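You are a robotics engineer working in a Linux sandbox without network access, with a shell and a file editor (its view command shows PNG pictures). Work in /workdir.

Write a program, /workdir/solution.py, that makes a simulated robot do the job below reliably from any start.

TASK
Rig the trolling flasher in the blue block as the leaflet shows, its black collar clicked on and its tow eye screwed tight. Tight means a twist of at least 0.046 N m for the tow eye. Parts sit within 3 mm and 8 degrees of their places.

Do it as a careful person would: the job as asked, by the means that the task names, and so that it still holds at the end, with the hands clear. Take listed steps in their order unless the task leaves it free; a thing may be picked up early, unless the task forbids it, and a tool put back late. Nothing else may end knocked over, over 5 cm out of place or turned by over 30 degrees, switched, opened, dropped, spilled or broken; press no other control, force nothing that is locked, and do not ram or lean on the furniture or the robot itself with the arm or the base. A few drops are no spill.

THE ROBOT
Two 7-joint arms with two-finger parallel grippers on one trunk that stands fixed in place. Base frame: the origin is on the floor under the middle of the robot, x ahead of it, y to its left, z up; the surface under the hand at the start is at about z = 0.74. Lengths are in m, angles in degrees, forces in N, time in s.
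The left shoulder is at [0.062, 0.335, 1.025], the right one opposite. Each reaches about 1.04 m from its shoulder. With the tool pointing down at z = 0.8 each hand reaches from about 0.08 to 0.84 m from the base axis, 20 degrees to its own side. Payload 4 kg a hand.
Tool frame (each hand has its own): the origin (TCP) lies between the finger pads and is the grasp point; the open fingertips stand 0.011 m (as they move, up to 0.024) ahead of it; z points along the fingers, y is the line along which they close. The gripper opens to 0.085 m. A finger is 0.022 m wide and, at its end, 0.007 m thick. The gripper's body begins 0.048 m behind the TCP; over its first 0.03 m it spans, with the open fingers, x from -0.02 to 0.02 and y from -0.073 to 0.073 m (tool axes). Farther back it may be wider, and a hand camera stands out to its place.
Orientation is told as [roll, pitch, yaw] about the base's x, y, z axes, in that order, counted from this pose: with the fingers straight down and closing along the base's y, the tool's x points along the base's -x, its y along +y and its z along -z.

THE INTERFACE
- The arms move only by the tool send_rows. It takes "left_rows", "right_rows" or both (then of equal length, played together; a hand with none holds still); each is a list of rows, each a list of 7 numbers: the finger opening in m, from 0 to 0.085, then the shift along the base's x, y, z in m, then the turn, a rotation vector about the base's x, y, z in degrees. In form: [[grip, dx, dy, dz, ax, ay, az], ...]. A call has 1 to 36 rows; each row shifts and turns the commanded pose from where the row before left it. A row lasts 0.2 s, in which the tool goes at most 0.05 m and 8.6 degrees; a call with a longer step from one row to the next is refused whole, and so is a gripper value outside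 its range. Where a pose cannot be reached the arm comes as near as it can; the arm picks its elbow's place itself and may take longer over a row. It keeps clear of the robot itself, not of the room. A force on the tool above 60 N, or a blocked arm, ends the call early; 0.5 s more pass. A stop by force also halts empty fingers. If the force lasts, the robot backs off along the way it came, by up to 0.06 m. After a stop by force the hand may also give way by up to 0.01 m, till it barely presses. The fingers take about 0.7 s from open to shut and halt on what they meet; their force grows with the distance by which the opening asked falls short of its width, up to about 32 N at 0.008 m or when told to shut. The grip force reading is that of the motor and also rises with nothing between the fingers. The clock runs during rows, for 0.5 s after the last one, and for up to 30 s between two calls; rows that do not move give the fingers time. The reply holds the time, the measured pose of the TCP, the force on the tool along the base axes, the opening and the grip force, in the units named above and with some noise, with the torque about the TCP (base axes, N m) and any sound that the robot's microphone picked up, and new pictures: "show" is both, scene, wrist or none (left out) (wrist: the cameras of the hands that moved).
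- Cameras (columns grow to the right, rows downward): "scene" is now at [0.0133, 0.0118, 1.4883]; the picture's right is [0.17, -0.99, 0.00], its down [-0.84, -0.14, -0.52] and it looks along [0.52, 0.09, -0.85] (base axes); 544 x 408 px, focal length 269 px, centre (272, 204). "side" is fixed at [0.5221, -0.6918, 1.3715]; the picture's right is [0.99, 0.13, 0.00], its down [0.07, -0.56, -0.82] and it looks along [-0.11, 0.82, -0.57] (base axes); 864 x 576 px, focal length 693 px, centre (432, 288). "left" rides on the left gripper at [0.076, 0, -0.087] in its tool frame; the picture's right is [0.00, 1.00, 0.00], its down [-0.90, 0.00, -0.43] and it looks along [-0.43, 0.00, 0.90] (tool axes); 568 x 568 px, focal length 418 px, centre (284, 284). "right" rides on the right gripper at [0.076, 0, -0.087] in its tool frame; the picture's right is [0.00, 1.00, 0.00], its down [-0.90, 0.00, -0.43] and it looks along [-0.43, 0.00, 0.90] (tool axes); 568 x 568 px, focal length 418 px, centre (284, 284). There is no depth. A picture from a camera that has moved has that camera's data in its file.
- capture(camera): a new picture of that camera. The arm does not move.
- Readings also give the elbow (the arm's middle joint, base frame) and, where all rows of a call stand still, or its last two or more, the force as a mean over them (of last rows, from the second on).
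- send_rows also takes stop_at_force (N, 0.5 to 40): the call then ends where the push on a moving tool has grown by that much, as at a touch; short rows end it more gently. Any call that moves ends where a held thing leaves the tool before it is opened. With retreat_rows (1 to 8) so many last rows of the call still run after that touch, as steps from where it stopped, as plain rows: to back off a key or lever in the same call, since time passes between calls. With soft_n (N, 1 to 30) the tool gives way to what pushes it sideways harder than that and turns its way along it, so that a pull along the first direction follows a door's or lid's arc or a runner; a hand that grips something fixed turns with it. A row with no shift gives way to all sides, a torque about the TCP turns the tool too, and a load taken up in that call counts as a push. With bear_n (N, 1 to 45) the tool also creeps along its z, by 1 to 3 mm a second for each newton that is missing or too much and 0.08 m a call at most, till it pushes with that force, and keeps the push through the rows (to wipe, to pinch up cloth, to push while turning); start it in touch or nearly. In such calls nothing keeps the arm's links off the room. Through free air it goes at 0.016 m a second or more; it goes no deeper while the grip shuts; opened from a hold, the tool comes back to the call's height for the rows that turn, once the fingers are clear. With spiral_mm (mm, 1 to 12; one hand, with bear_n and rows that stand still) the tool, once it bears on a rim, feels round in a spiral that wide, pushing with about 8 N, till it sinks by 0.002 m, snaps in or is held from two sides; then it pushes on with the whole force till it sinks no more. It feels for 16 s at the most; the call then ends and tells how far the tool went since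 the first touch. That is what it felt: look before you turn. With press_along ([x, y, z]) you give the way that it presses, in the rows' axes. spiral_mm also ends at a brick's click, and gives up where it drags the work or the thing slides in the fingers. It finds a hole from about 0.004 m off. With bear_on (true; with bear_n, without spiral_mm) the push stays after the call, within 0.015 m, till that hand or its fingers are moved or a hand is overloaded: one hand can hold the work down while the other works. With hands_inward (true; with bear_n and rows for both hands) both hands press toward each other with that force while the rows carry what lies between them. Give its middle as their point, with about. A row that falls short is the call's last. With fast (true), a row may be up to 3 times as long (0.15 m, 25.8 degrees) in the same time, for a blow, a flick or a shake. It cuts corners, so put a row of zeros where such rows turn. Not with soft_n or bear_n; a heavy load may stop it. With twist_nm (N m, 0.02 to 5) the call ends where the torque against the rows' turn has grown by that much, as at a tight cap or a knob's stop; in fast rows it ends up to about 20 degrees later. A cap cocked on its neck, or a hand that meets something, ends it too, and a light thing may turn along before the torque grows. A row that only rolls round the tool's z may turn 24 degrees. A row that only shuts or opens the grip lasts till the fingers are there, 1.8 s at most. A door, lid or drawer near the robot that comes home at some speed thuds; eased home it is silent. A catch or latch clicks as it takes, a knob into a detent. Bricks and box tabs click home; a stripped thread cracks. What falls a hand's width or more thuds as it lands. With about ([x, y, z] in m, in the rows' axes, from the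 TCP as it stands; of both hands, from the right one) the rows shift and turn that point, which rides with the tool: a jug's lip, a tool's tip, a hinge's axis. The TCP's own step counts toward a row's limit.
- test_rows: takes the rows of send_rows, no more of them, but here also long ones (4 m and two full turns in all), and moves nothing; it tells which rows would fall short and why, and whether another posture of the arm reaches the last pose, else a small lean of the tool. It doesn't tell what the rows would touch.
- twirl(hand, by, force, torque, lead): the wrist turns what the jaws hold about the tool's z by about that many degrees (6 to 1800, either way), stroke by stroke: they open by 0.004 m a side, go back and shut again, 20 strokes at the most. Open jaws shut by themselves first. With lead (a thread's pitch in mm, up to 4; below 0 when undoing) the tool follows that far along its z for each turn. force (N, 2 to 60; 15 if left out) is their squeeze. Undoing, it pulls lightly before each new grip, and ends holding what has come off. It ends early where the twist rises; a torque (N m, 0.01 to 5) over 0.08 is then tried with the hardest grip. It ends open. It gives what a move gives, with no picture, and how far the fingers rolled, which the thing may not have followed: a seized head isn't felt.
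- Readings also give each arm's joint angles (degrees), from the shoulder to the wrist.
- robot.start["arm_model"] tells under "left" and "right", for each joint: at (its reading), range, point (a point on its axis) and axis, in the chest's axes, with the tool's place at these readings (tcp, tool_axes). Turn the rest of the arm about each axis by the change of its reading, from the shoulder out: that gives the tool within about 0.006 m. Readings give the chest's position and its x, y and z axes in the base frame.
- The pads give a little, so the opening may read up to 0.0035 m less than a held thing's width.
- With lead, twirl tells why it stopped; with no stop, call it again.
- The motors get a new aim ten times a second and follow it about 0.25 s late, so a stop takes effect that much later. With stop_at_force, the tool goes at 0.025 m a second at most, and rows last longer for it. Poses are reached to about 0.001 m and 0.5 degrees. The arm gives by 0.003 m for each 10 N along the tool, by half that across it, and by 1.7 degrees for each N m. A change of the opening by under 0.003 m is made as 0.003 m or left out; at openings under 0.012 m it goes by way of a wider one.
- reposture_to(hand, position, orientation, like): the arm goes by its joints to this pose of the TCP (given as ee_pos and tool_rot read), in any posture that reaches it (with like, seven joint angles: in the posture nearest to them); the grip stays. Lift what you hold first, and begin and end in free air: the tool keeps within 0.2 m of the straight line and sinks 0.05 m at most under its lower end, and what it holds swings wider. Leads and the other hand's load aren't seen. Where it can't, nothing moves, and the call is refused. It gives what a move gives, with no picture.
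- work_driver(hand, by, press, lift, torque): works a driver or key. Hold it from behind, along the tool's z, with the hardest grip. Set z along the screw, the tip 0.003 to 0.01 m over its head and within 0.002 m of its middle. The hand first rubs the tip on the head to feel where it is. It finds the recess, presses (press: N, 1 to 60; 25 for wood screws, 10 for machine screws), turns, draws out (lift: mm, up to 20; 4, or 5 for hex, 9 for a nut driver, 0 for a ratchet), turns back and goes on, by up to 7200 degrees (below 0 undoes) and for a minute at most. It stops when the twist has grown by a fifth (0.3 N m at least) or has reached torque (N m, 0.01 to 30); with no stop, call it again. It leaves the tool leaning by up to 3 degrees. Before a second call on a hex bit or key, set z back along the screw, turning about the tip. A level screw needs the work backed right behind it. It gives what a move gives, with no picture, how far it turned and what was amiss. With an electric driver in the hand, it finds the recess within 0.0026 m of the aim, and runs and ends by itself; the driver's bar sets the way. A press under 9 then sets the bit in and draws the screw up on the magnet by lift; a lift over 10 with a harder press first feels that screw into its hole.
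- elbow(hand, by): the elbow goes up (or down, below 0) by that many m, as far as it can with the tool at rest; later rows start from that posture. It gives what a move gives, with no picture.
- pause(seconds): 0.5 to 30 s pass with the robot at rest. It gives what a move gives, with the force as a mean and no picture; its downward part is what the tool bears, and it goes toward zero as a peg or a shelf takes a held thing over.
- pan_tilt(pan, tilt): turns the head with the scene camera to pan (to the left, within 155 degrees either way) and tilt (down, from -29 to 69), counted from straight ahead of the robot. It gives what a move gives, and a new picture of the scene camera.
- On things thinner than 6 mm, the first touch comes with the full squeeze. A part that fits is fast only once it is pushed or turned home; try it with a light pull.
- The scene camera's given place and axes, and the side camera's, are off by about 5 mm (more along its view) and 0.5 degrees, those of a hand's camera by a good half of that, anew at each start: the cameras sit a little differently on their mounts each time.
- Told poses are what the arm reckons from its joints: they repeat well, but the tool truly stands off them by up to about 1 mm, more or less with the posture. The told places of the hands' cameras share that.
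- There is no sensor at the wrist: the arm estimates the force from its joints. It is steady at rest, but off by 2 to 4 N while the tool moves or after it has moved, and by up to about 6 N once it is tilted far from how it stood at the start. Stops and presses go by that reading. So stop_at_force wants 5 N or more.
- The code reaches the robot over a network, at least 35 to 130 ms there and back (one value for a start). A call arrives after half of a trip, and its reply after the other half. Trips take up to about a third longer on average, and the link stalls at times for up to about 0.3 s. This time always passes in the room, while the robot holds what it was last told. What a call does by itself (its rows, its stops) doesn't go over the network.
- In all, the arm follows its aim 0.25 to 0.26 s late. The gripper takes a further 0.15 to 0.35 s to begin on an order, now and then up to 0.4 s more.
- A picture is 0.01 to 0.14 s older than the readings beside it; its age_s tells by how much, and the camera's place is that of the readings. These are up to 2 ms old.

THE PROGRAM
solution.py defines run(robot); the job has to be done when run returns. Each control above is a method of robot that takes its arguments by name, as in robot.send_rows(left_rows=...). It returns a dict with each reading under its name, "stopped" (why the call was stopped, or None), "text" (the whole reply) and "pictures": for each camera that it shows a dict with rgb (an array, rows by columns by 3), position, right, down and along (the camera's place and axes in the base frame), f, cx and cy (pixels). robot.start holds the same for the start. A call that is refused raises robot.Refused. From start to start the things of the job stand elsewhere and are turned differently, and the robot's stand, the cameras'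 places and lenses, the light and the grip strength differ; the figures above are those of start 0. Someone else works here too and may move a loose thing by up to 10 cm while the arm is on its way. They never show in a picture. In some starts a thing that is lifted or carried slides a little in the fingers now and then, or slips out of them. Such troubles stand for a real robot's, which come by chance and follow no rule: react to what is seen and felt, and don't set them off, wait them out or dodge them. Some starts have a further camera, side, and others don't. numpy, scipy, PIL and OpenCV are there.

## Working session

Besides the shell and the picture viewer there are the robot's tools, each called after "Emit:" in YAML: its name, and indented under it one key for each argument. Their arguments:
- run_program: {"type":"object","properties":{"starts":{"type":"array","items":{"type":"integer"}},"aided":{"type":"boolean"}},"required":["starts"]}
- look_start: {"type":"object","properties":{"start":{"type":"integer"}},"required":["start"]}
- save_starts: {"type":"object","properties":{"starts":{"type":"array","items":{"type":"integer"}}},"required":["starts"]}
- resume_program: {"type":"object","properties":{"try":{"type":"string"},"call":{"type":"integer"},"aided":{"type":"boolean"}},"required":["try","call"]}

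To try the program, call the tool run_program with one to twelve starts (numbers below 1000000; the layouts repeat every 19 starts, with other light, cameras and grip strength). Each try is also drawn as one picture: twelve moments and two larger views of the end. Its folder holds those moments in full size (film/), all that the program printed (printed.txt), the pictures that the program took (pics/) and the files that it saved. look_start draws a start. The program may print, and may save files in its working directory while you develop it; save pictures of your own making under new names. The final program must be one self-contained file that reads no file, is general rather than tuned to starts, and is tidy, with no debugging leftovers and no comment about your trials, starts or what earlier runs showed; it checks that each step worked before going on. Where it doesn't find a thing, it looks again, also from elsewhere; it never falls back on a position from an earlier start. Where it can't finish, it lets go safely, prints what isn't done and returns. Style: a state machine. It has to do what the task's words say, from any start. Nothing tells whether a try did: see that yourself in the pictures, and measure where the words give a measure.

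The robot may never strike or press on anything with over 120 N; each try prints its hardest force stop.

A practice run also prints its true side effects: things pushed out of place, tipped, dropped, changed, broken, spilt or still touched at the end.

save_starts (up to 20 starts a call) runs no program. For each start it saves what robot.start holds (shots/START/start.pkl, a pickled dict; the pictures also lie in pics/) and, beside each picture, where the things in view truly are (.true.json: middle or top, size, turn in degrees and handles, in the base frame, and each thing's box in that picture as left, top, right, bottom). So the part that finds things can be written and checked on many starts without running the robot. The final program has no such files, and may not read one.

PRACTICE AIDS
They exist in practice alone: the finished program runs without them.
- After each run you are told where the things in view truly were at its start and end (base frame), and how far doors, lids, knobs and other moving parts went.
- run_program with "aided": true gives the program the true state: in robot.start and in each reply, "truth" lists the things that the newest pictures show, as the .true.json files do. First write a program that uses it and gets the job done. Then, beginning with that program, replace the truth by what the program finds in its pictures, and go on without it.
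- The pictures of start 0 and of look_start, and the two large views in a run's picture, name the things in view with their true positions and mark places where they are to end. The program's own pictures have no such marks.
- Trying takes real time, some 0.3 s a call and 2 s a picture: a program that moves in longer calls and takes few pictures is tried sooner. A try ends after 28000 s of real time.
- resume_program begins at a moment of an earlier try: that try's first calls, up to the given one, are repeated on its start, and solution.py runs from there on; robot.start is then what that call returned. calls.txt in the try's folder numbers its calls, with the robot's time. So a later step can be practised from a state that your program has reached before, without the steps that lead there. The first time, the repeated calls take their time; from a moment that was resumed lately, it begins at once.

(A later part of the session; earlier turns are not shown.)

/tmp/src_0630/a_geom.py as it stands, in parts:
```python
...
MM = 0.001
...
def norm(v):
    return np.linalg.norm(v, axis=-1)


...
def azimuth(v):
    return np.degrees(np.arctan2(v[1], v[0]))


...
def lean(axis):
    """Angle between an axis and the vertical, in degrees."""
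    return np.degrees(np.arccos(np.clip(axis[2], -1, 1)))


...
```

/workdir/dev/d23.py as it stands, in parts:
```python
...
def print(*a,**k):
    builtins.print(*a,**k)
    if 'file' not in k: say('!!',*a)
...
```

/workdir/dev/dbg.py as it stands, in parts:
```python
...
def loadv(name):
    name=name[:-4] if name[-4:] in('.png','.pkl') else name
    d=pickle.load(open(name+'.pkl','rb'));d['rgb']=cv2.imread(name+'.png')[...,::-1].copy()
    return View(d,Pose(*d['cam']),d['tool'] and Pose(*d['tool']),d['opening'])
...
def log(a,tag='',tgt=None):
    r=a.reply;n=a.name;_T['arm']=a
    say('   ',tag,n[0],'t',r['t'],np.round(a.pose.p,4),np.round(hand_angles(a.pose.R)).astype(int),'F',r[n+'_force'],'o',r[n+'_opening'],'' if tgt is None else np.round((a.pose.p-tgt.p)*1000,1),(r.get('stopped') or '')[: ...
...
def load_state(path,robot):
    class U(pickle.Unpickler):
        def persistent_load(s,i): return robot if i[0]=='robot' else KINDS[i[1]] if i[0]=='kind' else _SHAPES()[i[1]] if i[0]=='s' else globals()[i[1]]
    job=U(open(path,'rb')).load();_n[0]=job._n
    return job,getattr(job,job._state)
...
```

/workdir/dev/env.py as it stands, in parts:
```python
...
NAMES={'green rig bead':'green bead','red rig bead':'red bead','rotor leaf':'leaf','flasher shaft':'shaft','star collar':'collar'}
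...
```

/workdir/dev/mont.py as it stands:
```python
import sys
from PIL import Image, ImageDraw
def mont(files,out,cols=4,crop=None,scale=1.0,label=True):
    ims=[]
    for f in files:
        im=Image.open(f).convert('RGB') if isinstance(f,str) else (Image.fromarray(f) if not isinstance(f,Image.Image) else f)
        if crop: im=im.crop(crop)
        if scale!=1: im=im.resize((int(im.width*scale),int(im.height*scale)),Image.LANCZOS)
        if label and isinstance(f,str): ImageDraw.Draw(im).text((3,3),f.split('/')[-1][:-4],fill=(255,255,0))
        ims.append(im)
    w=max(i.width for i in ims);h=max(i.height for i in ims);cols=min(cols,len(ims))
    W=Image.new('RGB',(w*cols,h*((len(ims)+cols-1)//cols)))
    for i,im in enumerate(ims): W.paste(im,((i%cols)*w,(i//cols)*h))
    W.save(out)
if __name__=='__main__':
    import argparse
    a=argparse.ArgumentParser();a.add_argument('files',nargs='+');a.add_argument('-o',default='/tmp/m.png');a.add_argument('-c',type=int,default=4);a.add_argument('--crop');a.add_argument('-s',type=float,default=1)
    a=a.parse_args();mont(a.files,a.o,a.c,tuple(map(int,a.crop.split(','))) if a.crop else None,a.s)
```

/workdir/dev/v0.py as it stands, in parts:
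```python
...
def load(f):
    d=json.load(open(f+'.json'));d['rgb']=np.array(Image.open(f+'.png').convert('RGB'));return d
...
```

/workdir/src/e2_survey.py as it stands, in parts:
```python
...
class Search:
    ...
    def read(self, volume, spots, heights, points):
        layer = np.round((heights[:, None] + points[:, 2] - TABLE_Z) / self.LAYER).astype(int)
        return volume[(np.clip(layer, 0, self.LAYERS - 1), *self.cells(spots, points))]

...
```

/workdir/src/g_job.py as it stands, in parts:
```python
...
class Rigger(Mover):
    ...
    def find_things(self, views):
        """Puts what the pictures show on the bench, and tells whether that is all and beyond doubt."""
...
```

```bash
cd /workdir; cat src/b_arm.py
```

```text
# ---------------------------------------------------------------- pictures

def sample(img, uv):
    shape = uv.shape[:-1]
    flat = uv.reshape(shape[0], -1, 2).astype(np.float32)
    got = cv2.remap(img, flat[..., 0], flat[..., 1], cv2.INTER_LINEAR, borderMode=cv2.BORDER_REPLICATE)
    return got.reshape(*shape, -1)


def segment(a, b, count):
    """Points along a straight edge, and its direction at each."""
    a, b = np.array(a, float), np.array(b, float)
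    return a + (np.arange(count)[:, None] + 0.5) / count * (b - a), np.tile(unit(b - a), (count, 1))


def stack(pieces):
    return tuple(np.concatenate(column) for column in zip(*pieces))


def refine(residuals, x, sigma, rounds=2, prior=None):
    """Gauss-Newton steps on residuals(x), with a prior of spread sigma."""
    x, sigma = np.array(x, float), np.asarray(sigma, float)
    prior = np.zeros(len(x)) if prior is None else prior
    for _ in range(rounds):
        r = residuals(x)
        J = np.array([(residuals(x + step) - r) * 100 for step in np.diag(sigma) / 100]).T
        x -= sigma * np.linalg.solve(J.T @ J + np.eye(len(x)), J.T @ r + (x - prior) / sigma)
    return x


class View:
    """A picture with the pose of its camera (axes: right, down, along)."""

    def __init__(self, picture, camera, tool=None, opening=0.085):
        self.rgb = np.asarray(picture["rgb"])[..., :3]
        self.camera, self.tool, self.opening, self.bench = camera, tool, opening, None
        self.f = picture["f"]
        self.centre = np.array([picture["cx"], picture["cy"]]) - 0.5
        self.size = np.array(self.rgb.shape[1::-1])
        self.img = cv2.GaussianBlur((self.rgb.astype(np.float32) / 255) ** 0.6, (0, 0), 0.7)
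        self.covered = finger_mask(self) if tool else np.zeros(self.rgb.shape[:2], np.uint8)

    def in_hand(self, held=Pose()):
        """The same picture, with its camera given in the frame of the tool or of what it holds."""
        view = copy.copy(self)
        view.camera, view.tool = (self.tool @ held).inverse() @ self.camera, held.inverse()
        return view

    def project(self, points):
        q = self.camera.local(points)
        return q[..., :2] / np.maximum(q[..., 2:], 1e-3) * self.f + self.centre

    def contains(self, uv, margin=3):
        return np.all((uv >= margin) & (uv < self.size - margin), axis=-1)

    def rays(self, uv):
        xy = (np.asarray(uv, float) - self.centre) / self.f
        return np.concatenate([xy, np.ones_like(xy[..., :1])], -1) @ self.camera.R.T

    def hit(self, uv, z):
        """Where pixels lie in the level plane at height z."""
        d = self.rays(uv)
        return self.camera.p + d * (z - self.camera.p[2]) / d[..., 2:]

    def outline(self, points, tangents):
        """Pixels of edge points, and the edges' normals there."""
        uv = self.project(points)
        return uv, unit(self.project(points + 1e-4 * tangents) - uv) @ QUARTER

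    def contrast(self, uv, normals, reach, sign=None):
        """Edge strength along the normals, in steps of half a pixel."""
        steps = np.arange(-reach - 1, reach + 1.01, 0.5)
        line = uv[:, None] + steps[None, :, None] * normals[:, None]
        side = 1.5 * (normals @ QUARTER)[:, None]
        profile = (sample(self.img, line - side) + sample(self.img, line) + sample(self.img, line + side)) / 3
        slope = profile[:, 2:] - profile[:, :-2]
        strength = norm(slope)
        if sign is not None:
            signed = np.maximum(0, slope.sum(2) * sign[:, None] / np.sqrt(3))
            strength = np.where(sign[:, None] == 0, strength, signed)
        return steps[1:-1], strength

    def nearest_edges(self, uv, normals, reach, sign=None):
        """Offset and strength of the best edge near each pixel."""
        steps, g = self.contrast(uv, normals, reach, sign)
        peak = (g[:, 1:-1] >= g[:, :-2]) & (g[:, 1:-1] > g[:, 2:])
        merit = peak * np.sqrt(g[:, 1:-1]) * np.exp(-0.5 * (steps[1:-1] / reach) ** 2)
        k, i = merit.argmax(1) + 1, np.arange(len(uv))
        a, b, c = g[i, k - 1], g[i, k], g[i, k + 1]
        offset = steps[k] + 0.5 * np.clip(0.5 * (a - c) / np.minimum(a - 2 * b + c, -1e-6), -0.5, 0.5)
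        return offset, b * (merit.max(1) > 0)


# ---------------------------------------------------------------- the hand

CAMERA_MOUNT = Pose([0.0762, 0, -0.0867], np.array([[0, 1, 0], [-0.9023, 0, -0.4311], [-0.4311, 0, 0.9023]]).T)
PAD_HALF, PAD_LENGTH, OPEN = 11 * MM, 37.5 * MM, 0.085


def fingertip(opening):
    """How far the fingertips stand ahead of the TCP."""
    return np.sqrt(57.15 ** 2 - (opening / MM / 2 - 5.3) ** 2) * MM - 32.9 * MM


def pad_edges():
    """Edges of the open pads in the tool frame, with the way to their brighter side."""
    face, tip = 42.6, 10.4
    lines = [((11, face + 1.35, -25), (11, face + 1.35, 5), 14, (0, 1, 0)),
             ((11, face + 6.45, -25), (11, face + 6.45, -8), 8, (0, -1, 0)),
             ((11, face + 2, -27.1), (11, face + 5.5, -27.1), 6, (0, 0, 1)),
             ((-11, face, -25), (-11, face, 5), 14, (0, -1, 0)),
             ((-6, face, tip), (5, face, tip), 8, (0, -1, 0)),
             ((10, face + 1.5, 8.1), (10, face + 5, 8.1), 5, (0, 0, 0))]
    pieces = []
    for mirror in ([1, 1, 1], [1, -1, 1]):
        for a, b, count, bright in lines:
            points, tangents = segment(a, b, count)
            pieces.append((points * mirror * MM, tangents * mirror, np.tile(bright, (count, 1)) * mirror))
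    return stack(pieces)


def find_mount(picture):
    """The camera's pose on the hand, from where it sees the open pads; and the share of edges that fit."""
    points, tangents, bright = pad_edges()
    sigma = np.repeat([2.5 * MM, 0.004], 3)
    view = View(picture, CAMERA_MOUNT)

    def pixels(x):
        view.camera = CAMERA_MOUNT.nudged(x)
        return view.project(points)

    target, normals = view.outline(points, tangents)
    sign = np.sign(np.round(((view.project(points + 1e-4 * bright) - target) * normals).sum(1), 6))
    gray = cv2.GaussianBlur(view.img.mean(2), (0, 0), 1.5)
    slope = np.dstack([cv2.Sobel(gray, -1, 1, 0), cv2.Sobel(gray, -1, 0, 1)]) / 8
    shifts = np.mgrid[-42:43:1.5, -42:43:1.5].reshape(2, -1).T
    for side in np.split(np.arange(len(points)), 2):
        g = (sample(slope, target[side, None] + shifts) * normals[side, None]).sum(2) * sign[side, None]
        target[side] += shifts[np.clip(g, -0.02, 0.02).mean(0).argmax()]
    x = refine(lambda x: (pixels(x) - target).ravel() / 10, np.zeros(6), sigma)
    for reach in (6, 4, 3, 2, 2):
        uv = pixels(x)
        offset, strength = view.nearest_edges(uv, normals, reach, sign)
        target = uv + normals * offset[:, None]
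        for _ in range(3):
            miss = ((pixels(x) - target) * normals).sum(1)
            weight = np.clip(strength / 0.02, 0, 1) / np.sqrt(1 + (4 * miss / reach) ** 2) / 0.4
            x = refine(lambda x: ((pixels(x) - target) * normals).sum(1) * weight, x, sigma, 1)
    return CAMERA_MOUNT.nudged(x), np.mean((abs(miss) < 0.7) & (strength > 0.01))


class Chain:
    """Kinematics of one arm, to tell in advance what it can reach and where its elbow will go."""

    def __init__(self, start, name):
        model = start["arm_model"][name]
        chest = Pose(start["chest position"], np.array(start["chest axes"]).T)
        self.zero, self.limits = np.array(model["at"]), np.array(model["range"])
        self.points, self.axes = chest(model["point"]), unit(np.array(model["axis"]) @ chest.R.T)
        self.tool = chest @ Pose(model["tcp"], Rotation.from_matrix(np.array(model["tool_axes"]).T).as_matrix())
        self.shoulder = self.points[1]

    def forward(self, q):
        """The tool's pose, and a point and the axis of each joint."""
        R, t = np.eye(3), np.zeros(3)
        points, axes = np.zeros((7, 3)), np.zeros((7, 3))
        for i, angle in enumerate(np.radians(q - self.zero)):
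            points[i], axes[i] = R @ self.points[i] + t, R @ self.axes[i]
            R = R @ turn(self.axes[i] * angle)
            t = points[i] - R @ self.points[i]
        return Pose(t, R) @ self.tool, points, axes

    def wrist(self, pose):
        """The wrist's place for a tool pose, from the shoulder."""
        return pose.p - 0.31 * pose.axis - self.shoulder

    def solve(self, q, pose, rounds, free=1.0):
        """The joint angles nearest to q that give a pose, or None."""
        for _ in range(rounds):
            tool, points, axes = self.forward(q)
            error = np.r_[pose.p - tool.p, 0.3 * rotvec(pose.R @ tool.R.T)]
            if norm(error) < 4e-4:
                return q
            J = np.vstack([np.cross(axes, tool.p - points).T, 0.3 * axes.T]) * free
            dq = np.degrees(J.T @ np.linalg.solve(J @ J.T + 2e-5 * np.eye(6), error))
            q = q + dq * min(1, 30 / abs(dq).max())
        return None

    def within(self, q):
        """Whether the joints are off their stops, with the wrist bent the usual way and the upper arm not leaning back."""
        return np.all((q > self.limits[:, 0] + 4) & (q < self.limits[:, 1] - 3)) and q[5] > 8 and q[1] > -20

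    def postures(self, pose):
        """Joint angles for a pose, those with the elbow highest first."""
        wrist = self.wrist(pose)
        for swivel in (0, 20, -20, 45, -45) if 0.265 < norm(wrist) < 0.728 else ():
            seed = np.array([azimuth(wrist) * self.axes[0, 2] + 0.7 * swivel, 35, swivel, 100, 0, 50, 0])
            q = self.solve(seed, pose, 25, np.arange(7) != 2)
            if q is not None and wrap(q[5]) < 0:
                q = self.solve(q * [1, 1, 1, 1, 1, -1, 1] + [0, 0, 0, 0, 180, 0, 180], pose, 6)
            if q is not None and self.within(wrap(q)):
                yield wrap(q)

    def follow(self, q, poses):
        """The joint angles along a path of small steps; None if it meets a stop or whips the arm round."""
        track = []
        for pose in poses:
            last, q = q, self.solve(q, pose, 6)
            if q is None or not self.within(q) or (track and abs(q - last).max() > 13):
                return None
            track.append(q)
        return track

    def hops(self, a, b):
        """Stops on the straight way by the joints from a to b, between which the tool neither swings wide nor sags."""
        places = np.array([self.forward(q)[0].p for q in np.linspace(a, b, 9)])
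        swings = norm(places - np.linspace(places[0], places[-1], 9)).max()
        if swings < 0.12 and places[[0, -1], 2].min() - places[:, 2].min() < 0.03 and abs(b - a).max() < 165:
            return [b]
        return self.hops(a, (a + b) / 2) + self.hops((a + b) / 2, b)

    def lifted(self, q, height):
        """A posture like q with the tool at a height at least, drawn toward the shoulder if that is out of reach."""
        pose = self.forward(q)[0]
        pose = pose.shifted(UP * max(0.0, height - pose.p[2]))
        while norm(self.wrist(pose)) > 0.71:
            pose = pose.shifted(-0.01 * unit(self.wrist(pose) * [1, 1, 0]))
        return self.solve(q, pose, 25)


class Arm:
    """One arm with its gripper and camera. Rows are steps of the commanded pose, which is kept as aim."""

    def __init__(self, robot, name):
        self.robot, self.name = robot, name
        self.chain = Chain(robot.start, name)
        self.mount = CAMERA_MOUNT
        self.load, self.held, self.lost, self.width = None, None, None, 0.0
        self.read(robot.start)
        self.aim, self.grip = self.pose, min(OPEN, self.opening)
        self.heard = ""

    def read(self, reply):
        self.reply = reply
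        angles = Rotation.from_euler("xyz", reply[self.name + "_tool_rot"], degrees=True)
        self.pose = Pose(reply[self.name + "_ee_pos"], angles.as_matrix() @ FINGERS_DOWN)
        self.opening = reply[self.name + "_opening"]
        self.force = np.array(reply[self.name + "_force"])
        self.joints = np.array(reply[self.name + "_joint angles"])

    def rows(self, poses, step=0.045, turn_step=8.0):
        rows, last = [], self.aim
        for pose in poses:
            change = np.r_[pose.p - last.p, np.degrees(rotvec(pose.R @ last.R.T))]
            count = int(np.ceil(max(norm(change[:3]) / step, norm(change[3:]) / turn_step, 1e-9)))
            rows += [[self.grip, *map(float, change / count)]] * count
            last = pose
        return rows

    def move(self, *poses, step=0.045, turn_step=8.0, rest=0, show=None, **options):
        """Moves through poses and tells whether it got to the last."""
        rows = self.rows(poses, step, turn_step) + [[self.grip, 0, 0, 0, 0, 0, 0]] * rest
        for first in range(0, len(rows), 36):
            batch = rows[first:first + 36]
            if show and first + 36 >= len(rows):
                options["show"] = show
            self.read(self.robot.send_rows(**{self.name + "_rows": batch}, **options))
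            self.heard += self.reply["text"]
            for row in batch:
                self.aim = self.aim.nudged(np.r_[row[1:4], np.radians(row[4:])])
            astray = norm(self.pose.p - self.aim.p) > 6 * MM or norm(rotvec(self.pose.R @ self.aim.R.T)) > 0.04
            if self.reply["stopped"] or astray or "bear_n" in options:
                self.aim = self.pose
                self.check_load()
                return False
            self.check_load()
        return True

    def press(self, force, way, *poses, rest=4, turn_step=0.7):
        """Pushes along a way, also while it moves slowly through poses."""
        self.move(*poses, step=0.004, turn_step=turn_step, rest=rest, bear_n=force, press_along=list(map(float, way)))

    def take_stock(self):
        """Reads anew where the arm is, after a call that was broken off."""
        self.read(self.robot.pause(seconds=0.5))
        self.aim = self.pose

    def check_load(self):
        if self.load and self.opening < max(self.width / 2, self.width - 5 * MM):
            name, self.load, self.lost = self.load.kind.name, None, self.pose @ self.held
            raise Trouble("the %s slipped from the fingers" % name)

    def settle(self, pose, point=(0, 0, 0), rise=9 * MM):
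        """Comes down to a pose again and again, aiming off till a point of the tool stands where it should."""
        offset = np.zeros(3)
        for _ in range(4):
            aim = pose.shifted(offset)
            self.move(aim.shifted([2 * MM, 2 * MM, rise]), *[aim.shifted(UP * rise * k / 6) for k in (3, 2, 1, 0)], rest=1)
            miss = pose(point) - self.pose(point)
            if norm(miss[:2]) < 0.35 * MM:
                break
            offset += 0.8 * np.clip(miss, -2 * MM, 2 * MM)

    def slide(self, by, step=0.045, **options):
        return self.move(self.aim.shifted(by), step=step, **options)

    def set_grip(self, opening, rest=2):
        self.grip = float(np.clip(opening, 0, OPEN))
        self.move(rest=rest)

    def reposture(self, pose, joints):
        angles = Rotation.from_matrix(pose.R @ FINGERS_DOWN).as_euler("xyz", degrees=True)
        try:
            self.read(self.robot.reposture_to(hand=self.name, position=pose.p.tolist(), orientation=angles.tolist(),
                                              like=joints.tolist()))
        except self.robot.Refused:
            return False
        self.aim = pose if norm(pose.p - self.pose.p) < 4 * MM else self.pose
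        self.check_load()
        return True

    def look(self, *poses, **options):
        """A picture of the hand's camera, taken at rest after the given move."""
        self.move(*poses, rest=2, show="wrist", **options)
        pictures = self.reply["pictures"]
        picture = pictures.get(self.name) or self.robot.capture(camera=self.name)["pictures"][self.name]
        return View(picture, self.pose @ self.mount, self.pose, self.opening)
```

```bash
cd /workdir; cat /tmp/k.py; for s in 69 70 71 72 73 74 75 76 77 78 79 80; do echo "== $s"; grep -E "DROP|survey .*(leaf |disc star|shaft|cone|bead|bush|collar|keel|tube|eye|hood|carrier)|!!" runs/023_start$s/log.txt | awk 'NR>20' | cut -c1-150 | head -12; done
```

```text
exec(open('/workdir/dev/env.py').read())
class R:
    Refused=Exception
import time
d='runs/023_start72/'
V=[loadv(f) for f in sorted(glob.glob(d+'v126?_survey*.png'))]
cks=sorted(glob.glob(d+'ck_*.st'));ck=[c for c in cks if int(c[-7:-3])<396][-3]
job,st=load_state(ck,R());b=job.bench;print(ck,st.__name__,[t.kind.name for t in b.loose])
b.loose=[t for t in b.loose if not(t.shape is LEAF and t.fallen)]
se=Search(b,V,b.board([0.06,0,0]),np.array([.3,.56]),2*MM)
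se.explain(*b.rig,*b.loose,*[x for x in b.fixtures if x.shape in (LEAFLET,STANDS[LEAFLET])])
k=KINDS['leaf'];m=np.array([0.626,-0.203,0.773])
for roll in range(0,180,15):
    P=LEAF.resting(spin(2)@pitch(90)@spin(roll),m,BOARD_Z);q,p=se.rate(k,P,loose=True);print(roll,round(q,2),p(LEAF.middle),lean(p.R[:,1]).round(),round(se.agreement(k,p),2))
g=se.guesses(k,True)
for i,(mm,pose,o) in enumerate(g):
    if i<6 or norm(pose(LEAF.middle)-m)<.02: print(i,round(mm,3),pose(LEAF.middle),lean(pose.axis).round(),lean(pose.R[:,1]).round(),o,round(se.rate(k,pose,o)[0],2))
ims=[]
for v,mp in zip(se.views,se.maps):
    u=v.project(m)
    if v.contains(u):
        for a in (v.rgb,(mp['grey']*255).astype(np.uint8),(v.covered>0).astype(np.uint8)*255):
            im=cv2.resize(cv2.getRectSubPix(a,(110,110),tuple(map(float,u))),(165,165),interpolation=cv2.INTER_NEAREST)
            ims.append(im if im.ndim==3 else np.dstack([im]*3))
mont(ims,'/tmp/m.png',9)
== 69
#050 survey green bead [ 0.4542 -0.1699  0.7636] lean 0.0 yaw -0.1  share 0.892 
!! Step 16: the nose cone slipped from the fingers.
== ck 495 survey 15 nose cone t 1221.1
#146 survey nose cone [ 0.317  -0.1432  0.7608] lean 0.0 yaw -0.1  share 0.717 
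!! Step 16: the nose cone is not between the fingers.
== ck 528 survey 15 nose cone t 1291.2
!! Step 16: the nose cone is not between the fingers.
== ck 568 survey 15 nose cone t 1389.6
!! Step 16: the nose cone does not come to lie as it should.
== ck 634 survey 15 nose cone t 1586.3
!! The flasher is rigged.
== 70
#025 survey red bead [0.2783 0.2564 0.7631] lean 0.0 yaw -0.0  share 0.756 
#026 survey red bead [ 0.5216 -0.1198  0.7638] lean 0.0 yaw -0.4  share 0.754 
#027 survey green bead [0.3534 0.2076 0.7636] lean 0.0 yaw -0.0  share 0.851 
#028 survey green bead [ 0.5026 -0.0759  0.7642] lean 0.0 yaw -0.2  share 0.824 
#029 survey disc star [0.4397 0.2499 0.7774] lean 0.0 yaw 0.1  share 0.725 
#030 survey shaft [0.349  0.0388 0.7726] lean 90.0 yaw 54.5  share 0.746 
#031 survey star bush [0.3164 0.3042 0.7628] lean 0.0 yaw -4.8  share 0.825 
#032 survey collar [0.3665 0.3235 0.7626] lean 0.0 yaw 0.0  share 0.783 
#033 survey keel weight [ 0.4745 -0.1633  0.766 ] lean 0.0 yaw -0.1  share 0.425 
#034 survey core tube [ 0.4749 -0.1647  0.7703] lean 0.0 yaw 0.0  share 0.803 
#035 survey leaf [ 0.4597 -0.3602  0.8353] lean 0.0 yaw -0.6  share 0.775 
#036 survey leaf [ 0.4598 -0.3152  0.8354] lean 0.0 yaw -3.0  share 0.733 
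== 71
#049 survey green bead [0.3781 0.072  0.7644] lean 0.0 yaw 0.1  share 0.825 
!! Step 4: the star bush slipped from the fingers.
== ck 139 survey 3 star bush t 393.6
#075 survey star bush [0.3714 0.3937 0.7526] lean 122.4 yaw -105.2  share 0.859 
!! Step 13: the leaf slipped from the fingers.
== ck 460 survey 12 leaf t 1157.8
#147 survey leaf [ 0.5189 -0.2267  0.7667] lean 69.4 yaw -89.4  share 0.686 
!! Step 13: there is no way to take the leaf.
== ck 481 survey 12 leaf t 1226.5
!! Step 13: there is no way to take the leaf.
== ck 506 survey 12 leaf t 1304.4
!! Step 13: there is no way to take the leaf.
== 72
#043 survey keel weight [0.4263 0.1267 0.7674] lean 0.0 yaw 0.1  share 0.820 
!! layout 15 DROP leaf
!! Step 12: dropped on purpose.
== ck 367 survey 11 leaf t 874.1
#125 survey green bead [0.4161 0.08   0.7636] lean 0.0 yaw 0.1  share 0.845 
#126 survey leaf [ 0.3931 -0.3765  0.7708] lean 89.9 yaw 179.7  share 0.497 
!! Step 13: the leaf is not where it was.
== ck 431 survey 12 leaf t 1025.3
#142 survey leaf [ 0.587  -0.1269  0.8228] lean 29.1 yaw -54.5  share 0.485 
!! Step 13: there is no way to slide the leaf.
== ck 465 survey 12 leaf t 1121.0
!! Step 13: there is no way to slide the leaf.
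== 73
== 74
#025 survey red bead [ 0.5554 -0.2214  0.7637] lean 0.0 yaw -0.2  share 0.810 
#026 survey red bead [0.3992 0.3459 0.7625] lean 0.0 yaw -0.2  share 0.748 
#027 survey green bead [0.31   0.1597 0.763 ] lean 0.0 yaw -0.2  share 0.849 
#028 survey green bead [0.5615 0.0043 0.763 ] lean 0.0 yaw -0.2  share 0.781 
#029 survey disc star [0.4905 0.2999 0.7769] lean 0.0 yaw 0.0  share 0.751 
#030 survey shaft [0.399  0.0887 0.7717] lean 90.0 yaw 35.8  share 0.675 
#031 survey star bush [0.289  0.0154 0.7637] lean 0.0 yaw -2.7  share 0.782 
#032 survey collar [0.4739 0.1746 0.7622] lean 0.0 yaw -0.2  share 0.705 
#033 survey keel weight [ 0.5246 -0.1157  0.7653] lean 0.0 yaw -0.3  share 0.434 
#034 survey core tube [ 0.5237 -0.1157  0.7708] lean 0.0 yaw -2.7  share 0.780 
#035 survey leaf [ 0.5087 -0.3107  0.8355] lean 0.0 yaw -1.2  share 0.766 
#036 survey leaf [ 0.5089 -0.2207  0.8354] lean 0.0 yaw -1.6  share 0.717 
== 75
!! Step 11: dropped on purpose.
== ck 380 survey 10 leaf t 874.1
#097 survey leaf [0.5503 0.011  0.7585] lean 90.0 yaw 119.8  share 0.837 
!! Step 13: the leaf is not between the fingers.
== ck 525 survey 12 leaf t 1291.7
#119 survey leaf [ 0.3107 -0.0617  0.7594] lean 90.0 yaw -108.1  share 0.837 
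!! Step 13: the leaf is not between the fingers.
== ck 568 survey 12 leaf t 1401.8
#128 survey leaf [ 0.3191 -0.0814  0.7585] lean 90.0 yaw -139.2  share 0.830 
!! Step 13: the leaf does not come to lie as it should.
== ck 599 survey 12 leaf t 1490.9
!! Step 13: the leaf is not between the fingers.
== 76
#081 survey leaf carrier [0.5121 0.1552 0.7896] lean 7.5 yaw 10.9  share 0.707 
!! Step 9: the core tube slipped from the fingers.
== ck 278 survey 8 core tube t 687.8
#102 survey core tube [ 0.6243 -0.1013  0.7634] lean 88.9 yaw 42.6  share 0.796 
!! layout 0 DROP leaf
!! Step 13: dropped on purpose.
== ck 408 survey 12 leaf t 987.2
#129 survey leaf [ 0.6079 -0.0436  0.7772] lean 84.2 yaw 1.4  share 0.596 
!! Step 13: the leaf slipped from the fingers.
== ck 473 survey 12 leaf t 1171.5
#139 survey leaf [ 0.4122 -0.1215  0.7595] lean 90.0 yaw 106.6  share 0.848 
!! Step 13: the leaf slipped from the fingers.
== 77
== ck 272 survey 9 leaf t 678.2
#093 survey leaf [ 0.5209 -0.2367  0.7619] lean 90.0 yaw -100.2  share 0.842 
!! Step 13: there is no way to slide the leaf.
== ck 364 survey 12 leaf t 902.3
!! Step 13: there is no way to slide the leaf.
== ck 390 survey 12 leaf t 973.9
!! Step 13: there is no way to slide the leaf.
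== ck 412 survey 12 leaf t 1043.0
!! Step 13: there is no way to slide the leaf.
== ck 436 survey 12 leaf t 1112.9
!! Step 13: there is no way to slide the leaf.
== ck 462 survey 12 leaf t 1185.5
== 78
#043 survey keel weight [0.4523 0.1188 0.767 ] lean 0.0 yaw -0.1  share 0.789 
!! layout 2 DROP disc star
!! Step 5: dropped on purpose.
== ck 168 survey 4 disc star t 414.0
#082 survey disc star [0.5055 0.163  0.7605] lean 0.0 yaw 1.5  share 0.676 
!! Step 5: the disc star is not where it was.
== ck 209 survey 4 disc star t 531.0
#098 survey disc star [0.5068 0.1933 0.76  ] lean 0.0 yaw 31.4  share 0.669 
!! Step 5: the disc star is not where it was.
== ck 244 survey 4 disc star t 647.3
#114 survey disc star [0.3676 0.1932 0.7594] lean 0.0 yaw 5.5  share 0.642 
!! Step 5: the disc star is not between the fingers.
== 79
== ck 150 survey 4 disc star t 361.8
#065 survey disc star [0.5389 0.1995 0.7773] lean 0.0 yaw -0.0  share 0.734 
!! The flasher is rigged.
== 80
== ck 33 survey 0 shaft t 108.6
#039 survey shaft [ 0.3493 -0.012   0.7733] lean 90.3 yaw -1.1  share 0.713 
!! Step 18: the tow eye is not where it was.
== ck 543 survey 17 tow eye t 1300.4
#161 survey tow eye [ 0.5018 -0.2937  0.7657] lean 88.2 yaw 30.4  share 0.728 
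!! The flasher is rigged.
```

```bash
cd /workdir; cat src/c_shapes.py
```

```text
# ---------------------------------------------------------------- shapes (sizes in mm)

def circle(count):
    angles = (np.arange(count) + 0.5) * 2 * np.pi / count
    return np.c_[np.cos(angles), np.sin(angles), np.zeros(count)]


def ring_edge(radius, z):
    out = circle(int(np.clip(radius / MM * 3, 16, 48)))
    return out * radius + UP * z, np.cross(UP, out), out


class Round:
    """A turned, convex piece: (radius, height) from its foot up, round a bore with chamfered mouths."""

    def __init__(self, outline, bore=0.0, mouths=(0.7, 0.7), place=None, crease=60):
        self.r, self.z = np.array(outline, float).T * MM
        self.crease = np.cos(np.radians(crease))
        self.bore, self.mouths, self.place = bore * MM, np.array(mouths) * MM, place or Pose()
        r, z = np.r_[0, self.r, 0], np.r_[self.z[0], self.z, self.z[-1]]
        self.normals = unit(np.c_[np.diff(z), -np.diff(r)])
        self.anchors = np.c_[r[:-1], z[:-1]]
        self.corners = np.concatenate([circle(20) * r + UP * z for r, z in zip(self.r, self.z)])

    def edges(self, eye):
        pieces = []
        for k, (r, z) in enumerate(zip(self.r, self.z)):
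            points, tangents, out = ring_edge(r, z)
            below, above = (n[0] * (out @ eye - r) + n[1] * (eye[2] - z) > 0 for n in self.normals[k:k + 2])
            keep = below | above if self.normals[k] @ self.normals[k + 1] < self.crease else below != above
            pieces.append((points[keep], tangents[keep]))
        for k, (nr, nz) in enumerate(self.normals[1:-1]):
            cosine = (self.r[k] - nz * (eye[2] - self.z[k]) / max(nr, 1e-6)) / max(np.hypot(*eye[:2]), 1e-6)
            for angle in np.arctan2(eye[1], eye[0]) + np.array([1, -1]) * np.arccos(cosine) if abs(cosine) < 1 else ():
                out = np.array([np.cos(angle), np.sin(angle), 0])
                a, b = (out * self.r[j] + UP * self.z[j] for j in (k, k + 1))
                pieces.append(segment(a, b, int(np.clip(norm(b - a) / (1.5 * MM), 1, 40))))
        if self.bore:
            pieces += [ring_edge(self.bore, z)[:2] for z in (self.z[0] + self.mouths[0], self.z[-1] - self.mouths[1])]
        return stack(pieces)

    def holds(self, points):
        r, z = np.hypot(points[..., 0], points[..., 1]), points[..., 2]
        mouth = np.maximum(0, np.maximum(self.z[0] + self.mouths[0] - z, z - self.z[-1] + self.mouths[1]))
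        inner = self.bore + mouth + 0.1 * MM if self.bore else -1
        return (z > self.z[0]) & (z < self.z[-1]) & (r > inner) & (r < np.interp(z, self.z, self.r) - 0.15 * MM)

    def draw(self, mask, pixels):
        patch = fill(np.zeros_like(mask), cv2.convexHull(pixels(self.corners)))
        if self.bore > 3 * MM:
            ends = [fill(np.zeros_like(mask), pixels(circle(20) * self.bore + UP * z)) for z in self.z[[0, -1]]]
            patch &= ~(ends[0] & ends[1])
        mask |= patch

    def cloud(self):
        points = []
        for z in np.linspace(self.z[0], self.z[-1], int((self.z[-1] - self.z[0]) / (5 * MM)) + 2):
            outer = np.interp(z, self.z, self.r)
            for r in np.arange(outer, 0, -8 * MM):
                points.append(circle(int(r / MM * 1.3) + 3) * r + UP * z)
        return np.concatenate(points)


class Rod(Round):
    """A stretch of the shaft; only its two sides count as edges."""

    def __init__(self, low, high):
        super().__init__([(1.95, low), (1.95, high)])

    def edges(self, eye):
        side, count = unit(np.cross(UP, eye)) * self.r[0], int(np.clip((self.z[1] - self.z[0]) / (2 * MM), 8, 50))
        return stack([segment(way + UP * self.z[0], way + UP * self.z[1], count) for way in (side, -side)])


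class Box:
    def __init__(self, low, high, place=None):
        self.low, self.high, self.place = np.array(low) * MM, np.array(high) * MM, place or Pose()
        self.corners = np.array([np.where([i & 1, i & 2, i & 4], self.high, self.low) for i in range(8)])

    def edges(self, eye):
        pairs = [(self.corners[i], self.corners[i | bit]) for bit in (1, 2, 4) for i in range(8) if not i & bit]
        return stack([segment(a, b, int(np.clip(norm(b - a) / (2.5 * MM), 2, 16))) for a, b in pairs])

    def holds(self, points):
        return np.all((points > self.low + 0.1 * MM) & (points < self.high - 0.1 * MM), axis=-1)

    def draw(self, mask, pixels):
        fill(mask, cv2.convexHull(pixels(self.corners)))

    def cloud(self):
        axes = [np.linspace(a, b, int((b - a) / (6 * MM)) + 2) for a, b in zip(self.low, self.high)]
        grid = np.stack(np.meshgrid(*axes), -1).reshape(-1, 3)
        return grid[~self.holds(grid)]


class Sheet:
    """A thin flat piece, given by its rim and a round hole."""

    def __init__(self, rim, place=None, bore=0.0):
        self.corners, self.place, self.bore = np.c_[rim, np.zeros(len(rim))] * MM, place or Pose(), bore * MM

    def edges(self, eye):
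        pairs = zip(self.corners, np.roll(self.corners, -1, 0))
        rim = [segment(a, b, max(1, round(norm(b - a) / (3 * MM)))) for a, b in pairs]
        return stack(rim + [ring_edge(self.bore, 0)[:2]] * (self.bore > 0))

    def holds(self, points):
        return np.zeros(points.shape[:-1], bool)

    def draw(self, mask, pixels):
        fill(mask, pixels(self.corners))

    def cloud(self):
        low, high = self.corners.min(0), self.corners.max(0)
        step = max(5 * MM, norm(high - low) / 30)
        grid = np.mgrid[low[0]:high[0]:step, low[1]:high[1]:step, 0:1].reshape(3, -1).T
        rim = (self.corners[:, :2] / MM).astype(np.float32)
        inside = np.array([cv2.pointPolygonTest(rim, tuple(point[:2] / MM), True) > 1 for point in grid])
        return np.concatenate([self.edges(None)[0][::2], grid[inside & (norm(grid) > self.bore)]])


def fill(mask, polygon):
    return cv2.fillPoly(mask, [np.round(np.reshape(polygon, (-1, 2)) * 16).astype(np.int32)], 1, shift=4)


class Shape:
    """A thing made of pieces; its z is its axis, counted from its foot."""

    SIGHT_STEPS = np.array([0.5, 1, 1.7, 2.6, 3.8, 5.5, 8, 11, 15, 19, 24, 30, 38, 48]) * MM

    def __init__(self, *pieces, face=None):
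        self.pieces, self.face = pieces, face
        self.corners = np.concatenate([piece.place(piece.corners) for piece in pieces])
        self.cloud = np.concatenate([piece.place(piece.cloud()) for piece in pieces])
        self.height = self.corners[:, 2].max()
        self.middle = UP * self.height / 2
        self.radius = norm(self.corners - self.middle).max()

    def showing(self, R):
        """What shows of it: of a mirror-bright part that stands, its top face alone."""
        return self.face if self.face and lean(R[:, 2]) < 20 else self

    def edges(self, eye):
        """Edge points that can be seen from eye, and their directions."""
        found = []
        for piece in self.pieces:
            points, tangents = piece.edges(piece.place.local(eye))
            found.append((piece.place(points), tangents @ piece.place.R.T))
        points, tangents = stack(found)
        sight = unit(eye - points)
        line = points[:, None] + self.SIGHT_STEPS[:, None] * sight[:, None]
        hidden = np.any([piece.holds(piece.place.local(line)).any(1) for piece in self.pieces], axis=0)
        keep = ~hidden & (abs((sight * tangents).sum(1)) < 0.995)
        return points[keep], tangents[keep]

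    def draw(self, view, pose, mask=None, corner=(0, 0)):
        mask = np.zeros(view.size[::-1], np.uint8) if mask is None else mask
        for piece in self.pieces:
            frame = pose @ piece.place
            piece.draw(mask, lambda points: (view.project(frame(points)) - corner).astype(np.float32))
        return mask

    def raised(self, height):
        """Its pieces, moved up along its axis."""
        pieces = [copy.copy(piece) for piece in self.pieces]
        for piece in pieces:
            piece.place = piece.place.shifted(UP * height)
        return pieces

    def resting(self, R, xy, floor):
        """The pose with these axes whose middle is over xy and that touches the floor."""
        return Pose(at_height(xy - R @ self.middle, floor - (self.corners @ R[2]).min()), R)


class Plan:
    """A shape as seen from straight above."""

    def __init__(self, shape, pose):
        size = int(shape.radius / MM) + 30
        self.corner, drawn = pose(shape.middle)[:2] - size * MM, np.zeros((2 * size, 2 * size), np.uint8)
        for piece in shape.pieces:
            piece.draw(drawn, lambda points: (((pose @ piece.place)(points)[:, :2] - self.corner)[:, ::-1] / MM).astype(np.float32))
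        self.distance = (cv2.distanceTransform(1 - drawn, cv2.DIST_L2, 5) - cv2.distanceTransform(drawn, cv2.DIST_L2, 5)) * MM

    def outside(self, points):
        """How far points lie outside its outline."""
        cells = np.round((points[:, :2] - self.corner) / MM).astype(int)
        return self.distance[tuple(np.clip(cells, 0, len(self.distance) - 1).T)]

    def around(self, gap):
        return self.corner + np.argwhere(abs(self.distance - gap) < 0.5 * MM) * MM


def star_half_width(out):
    return 90 - np.sqrt(60.1 ** 2 - out ** 2)


def leaf_half_width(out):
    return np.sqrt(59.4 ** 2 - out ** 2) - 43.9


def star_rim():
    out = np.linspace(-39.3, 39.3, 15)
    return np.concatenate([np.c_[star_half_width(out), out] @ spin(angle)[:2, :2].T for angle in (0, 90, 180, 270)])


def leaf_rim():
    z = np.linspace(0, 80, 17)
    half = leaf_half_width(z - 40)
    return np.r_[np.c_[half, z], np.c_[-half, z][-2:0:-1]]


ON_EDGE = turn([np.pi / 2, 0, 0])
BORE = 2.35
BEAD = Shape(Round([(4.4, 0), (5.9, 1.5), (6.5, 3.8), (6.5, 6.2), (5.9, 8.5), (4.4, 10)], BORE))
KEEL = Shape(Round([(7, 0), (9, 2.2), (9, 13.8), (7, 16)], BORE), face=Shape(Round([(9, 13.8), (7, 16)], BORE, crease=40)))
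BUSH = Shape(Round([(12.5, 0), (13, 0.5), (13, 7.2), (12.2, 8)], BORE, (0.7, 0)),
             Round([(7.2, 8), (7.2, 17), (6.3, 18)], BORE, (0, 0.7)))
COLLAR = Shape(Round([(12.4, 0), (13, 0.6), (13, 6.9), (12.4, 7.5)], 7.5, (0.5, 0.5)))
CARRIER = Shape(Round([(7.5, 0), (7.5, 33.3), (6.8, 34)], BORE),
                *[Box((7, -3.35, 0), (35.5, 3.35, 21), Pose(R=spin(angle))) for angle in (0, 90, 180, 270)],
                *[Sheet([(11.5, -1.7), (33, -1.7), (33, 1.7), (11.5, 1.7)], Pose(UP * 21 * MM, spin(angle))) for angle in (0, 90, 180, 270)])
TUBE = Shape(Round([(5, 0), (5.5, 0.5), (5.5, 50.3), (5, 50.8)], BORE))
HOOD = Shape(Round([(31, 0), (31, 8.3), (30.3, 9)], BORE, (0.7, 0)), Round([(7.8, 9), (7.8, 18.3), (7.1, 19)], BORE, (0, 0.7)))
CONE = Shape(Round([(9.5, 0), (10, 0.5), (10, 7.5), (5.5, 15)], BORE), face=Shape(Round([(5.5, 13), (5.5, 15)], BORE)))
EYE = Shape(Round([(6, 0), (6.4, 2.5), (6.4, 9.5), (3.5, 11.8)]),
            Round([(5.7, -1), (6.4, -0.4), (6.4, 0.4), (5.7, 1)], 4.4, (0, 0), Pose([0, 0, 17 * MM], ON_EDGE)))
STAR = Shape(Sheet(star_rim(), Pose(UP * 0.8 * MM), bore=22))
LEAF = Shape(Sheet(leaf_rim(), Pose(R=ON_EDGE)))
TAB = Shape(Box((-5.7, -2, 0), (5.7, 2, 22)), Round([(5, 22), (5, 25)]))
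SHAFT = Shape(*TAB.pieces, Rod(25, 223))
BLOCK = Shape(Box((-50, -35, 0), (50, 35, 22)))
EASEL = Pose(R=pitch(-68))
LEAFLET = Shape(Sheet([(0, -210), (60, -210), (60, 210), (0, 210)], EASEL))
BOARD = Shape(Box((-150, -380, -18), (150, 380, 0)))

# What belongs to a thing and stays when it is taken, in that thing's frame.
STANDS = {
    LEAFLET: Shape(*[Sheet([(-3, y), (305, y), (305, y + 115), (-3, y + 115)], EASEL) for y in range(-230, 230, 115)]),
    BLOCK: Shape(*[Box((near, -24, 0), (near + 12, 24, 8), Pose(R=spin(90 * k))) for k, near in enumerate((50, 35, 50, 35))]),
    SHAFT: Shape(*[Box((top, -half, z - 6), (14, half, z + 6)) for top, half in ((2, 15), (-7, 5)) for z in (94, 164)]),
    STAR: Shape(Round([(14, -20), (14, 0)]), Round([(7, 0), (7, 8)])),
    LEAF: Shape(Box((-16, -22.5, -6), (16, 22.5, 0)), Box((-14, -4, 0), (14, 4, 16))),
    TUBE: Shape(Round([(2.2, 0), (2.2, 12)]))}


def hand_boxes(opening):
    """The hand as boxes in the tool frame: pads, fingers, links, body, camera and wrist."""
    face, tip = opening / 2 / MM, fingertip(opening) / MM
    sided = [((-11, face, tip - 37.5), (11, face + 6.5, tip)),
             ((-8, face + 6, tip - 22), (8, face + 13, tip - 2)),
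             ((-14, face + 1, tip - 50), (14, face + 20, tip - 22)),
             ((-20, min(face, 8), -62), (20, face / 2 + 46, tip - 47))]
    boxes = sided + [((a[0], -b[1], a[2]), (b[0], -a[1], b[2])) for a, b in sided]
    boxes += [((-20, -73, -105), (20, 73, -52)), ((-38, -42, -150), (38, 42, -100)), ((-56, -20, -123), (-34, 20, -84)),
              ((60, -18, -118), (99, 18, -83)), ((30, -48, -172), (84, 48, -135)), ((-46, -46, -260), (46, 46, -150)),
              ((-75, -75, -385), (75, 75, -260))]
    return np.array(boxes) * MM


def finger_mask(view):
    """The pixels of a hand's picture that its own fingers cover."""
    mask = np.zeros(view.size[::-1], np.uint8)
    for low, high in hand_boxes(view.opening)[:9]:
        fill(mask, cv2.convexHull(view.project(view.tool(Box(low / MM, high / MM).corners)).astype(np.float32)))
    return cv2.dilate(mask, np.ones((5, 5), np.uint8))


# ---------------------------------------------------------------- fitting shapes to pictures

def seen_edges(shape, pose, view):
    points, tangents = shape.edges(pose.local(view.camera.p))
    uv, normals = view.outline(pose(points), tangents @ pose.R.T)
    keep = view.contains(uv, 6)
    if view.bench:
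        keep &= (pose(points)[:, 2] > BOARD_Z - 3 * MM) | (view.bench.inset(view.hit(uv, BOARD_Z)) < -0.5 * MM)
    pixel = np.round(uv[keep]).astype(int)
    keep[keep] = view.covered[pixel[:, 1], pixel[:, 0]] == 0
    return points[keep], uv[keep], normals[keep]


def fit(shape, pose, views, shift, tilt, reaches=(6, 4, 3, 2, 2), prior=None, pivot=None):
    """Fits a shape's edges to pictures; shift (m) and tilt (degrees) say how far it may be off the prior.

    Gives the pose and the share of its edges that were found.
    """
    prior = prior or pose
    pivot = shape.middle if pivot is None else pivot
    sigma = np.r_[np.broadcast_to(shift, 3), np.radians(np.broadcast_to(tilt, 3))]
    base = Pose(prior(pivot), prior.R)
    x = np.r_[pose(pivot) - base.p, rotvec(pose.R @ prior.R.T)]
    share = 0.0

    def placed(x):
        return base.nudged(x) @ Pose(-pivot)

    for reach in reaches:
        marks = []
        for view in views:
            points, uv, normals = seen_edges(shape, placed(x), view)
            if len(points) > 3:
                offset, strength = view.nearest_edges(uv, normals, reach)
                marks.append((view, points, uv + normals * offset[:, None], normals, strength))
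        if not marks:
            return pose, 0.0

        def misses(x):
            now = placed(x)
            return np.concatenate([((view.project(now(points)) - target) * normals).sum(1)
                                   for view, points, target, normals, _ in marks])

        strength = np.concatenate([mark[4] for mark in marks])
        for _ in range(2):
            weight = np.clip(strength / 0.04, 0, 1) / np.sqrt(1 + (3 * misses(x) / reach) ** 2) / 1.2
            x = refine(lambda x: misses(x) * weight, x, sigma, 1)
        share = np.mean(np.clip(strength / 0.025, 0, 1) * np.exp(-0.5 * (misses(x) / 0.9) ** 2))
    return placed(x), share


def best_move(shape, pose, views, moves, pivot=None):
    """Tries a grid spanned by two small moves (shift and turn), and gives the pose with the most contrast at its edges."""
    pivot = shape.middle if pivot is None else pivot

    def moved(u):
        return Pose(pose(pivot), pose.R).nudged(np.asarray(u) @ moves) @ Pose(-pivot)

    seen = []
    for view in views:
        points, uv, normals = seen_edges(shape, pose, view)
        if len(points) > 5:
            flow = np.stack([view.project(moved(u)(points)) - view.project(moved(-u)(points)) for u in np.eye(2)], 1) / 2
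            seen.append((view, uv, normals, flow))
    if not seen:
        return pose
    count = int(np.clip(max(norm(flow).max() for *_, flow in seen), 3, 45))
    grid = np.mgrid[-count:count + 1, -count:count + 1].reshape(2, -1).T / count
    grid = grid[norm(grid) <= 1]
    merit = 0
    for view, uv, normals, flow in seen:
        spots = uv[:, None] + grid @ flow
        g = norm(sample(view.img, spots + normals[:, None]) - sample(view.img, spots - normals[:, None]))
        merit = merit + np.sqrt(np.minimum(g, 0.15)).mean(0)
    return moved(grid[(merit * (1 - 0.08 * norm(grid) ** 2)).argmax()])


def shifts(*ways):
    return np.c_[ways, np.zeros((len(ways), 3))]


LEVEL = np.eye(3)[:2]
```

```bash
cd /workdir; cat > dev/tresurvey.py <<'E'
"""replays the re-surveys of a run: RUN starts"""
exec(open('/workdir/dev/env.py').read())
import time,re
class R: Refused=Exception
def truths(d):
    f=open(d+'/truth.log','rb');out=[]
    while True:
        try: out.append(pickle.load(f))
        except EOFError: return out
for s in sys.argv[2:]:
    d='/workdir/runs/%s_start%s'%(sys.argv[1],s);L=open(d+'/log.txt').read().splitlines();TR=truths(d);done=0
    for i,l in enumerate(L):
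        m=re.match(r'== ck (\d+) survey (\d+)',l)
        if not m or int(m[1])<20: continue
        n=next((re.match(r'#(\d+) survey',x)[1] for x in L[i+1:] if re.match(r'#(\d+) survey',x)),None)
        nx=next((int(x.split()[2]) for x in L[i+1:] if x.startswith('== ck')),None)
        V=[loadv(f) for f in sorted(glob.glob(d+'/v%s?_survey*.png'%n))]
        if not V or nx is None: continue
        done+=1
        if done>int(os.environ.get('N',3)): break
        job,_=load_state(d+'/ck_%04d.st'%int(m[1]),R());t0=time.time();job.misleading=[]
        T=[t for k,_,tt in TR if int(m[1])<k<=nx for t in tt if 'centre' in t]
        if not hasattr(job,'lost_at'):
            job.lost_at={}
            if job.part and job.part not in job.bench.loose: job.lost_at={job.part.kind:job.part.middle}
        def note(tag,th,prior,q,views):
            if th is None: print('   none');return
            k=th.kind.name;tr=[t for t in T if NAMES.get(t['name'],t['name'])==k];e=''
            if tr: t=min(tr,key=lambda t:norm(t['centre']-th.middle));e='%s tilt %d yaw %d'%(np.round((th.middle-t['centre'])/MM,1),t['tilt'],t['yaw'])
            if tag=='survey':
                print('   %-13s q %.2f'%(k,q),np.round(th.middle,3),'lean %.0f az %.0f ny %.0f'%(lean(th.pose.axis),azimuth(th.pose.axis),lean(th.pose.R[:,1])),e,'%.0fs'%(time.time()-t0),flush=True)
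            elif q>.3 and (not tr or norm(th.middle-t['centre'])>.003): print('   kept',k,'%.2f'%q,e)
        print('==',s,'ck',m[1],'#'+n,len(V));job.find_things(V)
E
(python3 dev/tresurvey.py 023 69 71 72 75 > /tmp/o1 2>&1 &  python3 dev/tresurvey.py 023 76 77 78 79 80 > /tmp/o2 2>&1; wait); cat /tmp/o1 /tmp/o2
```

```text
== 69 ck 85 #050 8
   kept collar 0.72 
   kept tow eye 0.74 
   green bead    q 0.89 [ 0.454 -0.17   0.764] lean 0 az 95 ny 90 [-0.8  0.1  0.6] tilt 180 yaw -107 3s
== 69 ck 495 #146 9
   kept tow eye 0.74 
   nose cone     q 0.72 [ 0.317 -0.143  0.765] lean 0 az -29 ny 90 [-1.  -1.2 -1.3] tilt 121 yaw 100 3s
== 71 ck 82 #049 8
   kept collar 0.72 
   kept tow eye 0.70 
   green bead    q 0.83 [0.378 0.072 0.764] lean 0 az 156 ny 90 [0.1 0.  1.4] tilt 0 yaw 78 3s
== 71 ck 139 #075 9
   kept collar 0.73 
   kept tow eye 0.69 
   star bush     q 0.86 [0.373 0.397 0.75 ] lean 122 az 67 ny 94 [-0.2 -0.8  0.2] tilt 122 yaw -93 4s
== 71 ck 460 #147 7
   kept tow eye 0.71 
   leaf          q 0.68 [ 0.547 -0.226  0.756] lean 69 az -179 ny 21 [ 1.  -0.3  1.2] tilt 110 yaw -89 9s
== 72 ck 56 #043 8
   kept collar 0.73 
   kept tow eye 0.79 
   keel weight   q 0.82 [0.426 0.127 0.767] lean 0 az 93 ny 90 [-0.7 -0.3  1.4] tilt 0 yaw -108 2s
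== 72 ck 367 #125 9
   kept tow eye 0.82 
   green bead    q 0.84 [0.416 0.08  0.764] lean 0 az -94 ny 90 [-0.9 -0.   0.6] tilt 0 yaw 122 2s
   leaf          q 0.72 [ 0.393 -0.429  0.771] lean 90 az 90 ny 60 [-217.9 -153.8  -33.3] tilt 1 yaw 0 10s
== 72 ck 431 #142 7
   kept tow eye 0.80 
   leaf          q 0.49 [ 0.597 -0.116  0.797] lean 29 az -133 ny 62 [ 32.9 -10.2 -87.4] tilt 3 yaw -134 9s
== 75 ck 380 #097 8
   kept tow eye 0.74 
   leaf          q 0.85 [ 0.523 -0.005  0.758] lean 90 az 28 ny 0 [-1.2 -0.8 -0.6] tilt 90 yaw -61 9s
== 75 ck 525 #119 9
   kept tow eye 0.76 
   leaf          q 0.85 [ 0.339 -0.071  0.759] lean 90 az 162 ny 0 [-0.8 -1.   0.4] tilt 90 yaw 71 9s
== 75 ck 568 #128 7
   kept tow eye 0.76 
   leaf          q 0.84 [ 0.339 -0.104  0.759] lean 90 az 131 ny 0 [-1.3 -0.2 -0.5] tilt 90 yaw 39 9s
== 76 ck 216 #081 8
   kept tow eye 0.74 
   leaf carrier  q 0.71 [0.512 0.154 0.779] lean 7 az 90 ny 97 [-0.9 -0.2 -1.3] tilt 8 yaw -79 6s
== 76 ck 278 #102 9
   kept tow eye 0.77 
   core tube     q 0.80 [ 0.617 -0.09   0.764] lean 89 az 123 ny 96 [-0.9 -0.1  0.7] tilt 90 yaw 32 3s
== 76 ck 408 #129 7
   kept tow eye 0.81 
   leaf          q 0.68 [ 0.578 -0.044  0.774] lean 84 az -0 ny 90 [-0.9 -0.5  1.1] tilt 84 yaw -1 8s
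== 77 ck 272 #093 8
   kept tow eye 0.73 
   leaf          q 0.86 [ 0.55  -0.242  0.762] lean 90 az 170 ny 0 [ 0.3 -1.  -1. ] tilt 89 yaw -100 9s
== 78 ck 62 #043 8
   kept collar 0.67 
   kept leaf 0.73 [ 2.3 -2.   0.2] tilt 1 yaw 0
   kept tow eye 0.78 
   keel weight   q 0.79 [0.452 0.119 0.767] lean 0 az -35 ny 90 [-0.7 -0.2  1. ] tilt 0 yaw 48 2s
== 78 ck 168 #082 9
   kept collar 0.68 
   kept leaf 0.70 [ 2.3 -2.   0.2] tilt 1 yaw 0
   kept tow eye 0.79 
   disc star     q 0.68 [0.505 0.163 0.76 ] lean 0 az -86 ny 90 [ 0.5 -1.   1.3] tilt 0 yaw -89 10s
== 78 ck 209 #098 7
   kept collar 0.66 
   kept leaf 0.76 [ 2.3 -2.   0.2] tilt 1 yaw 0
   kept tow eye 0.79 
   disc star     q 0.67 [0.507 0.193 0.76 ] lean 0 az -69 ny 90 [-0.2 -0.7  0.8] tilt 0 yaw -58 9s
== 79 ck 150 #065 8
   kept collar 0.79 
   kept tow eye 0.77 
   disc star     q 0.73 [0.539 0.2   0.777] lean 0 az -37 ny 90 [-0.1 -0.5 -1.9] tilt 0 yaw -90 9s
== 80 ck 33 #039 8
   kept collar 0.65 
   kept tow eye 0.63 
   shaft         q 0.71 [ 0.35  -0.077  0.773] lean 90 az -90 ny 78 [-0.5 -0.5  1. ] tilt 90 yaw -180 30s
== 80 ck 543 #161 9
   tow eye       q 0.73 [ 0.504 -0.298  0.766] lean 88 az -60 ny 3  4s
```

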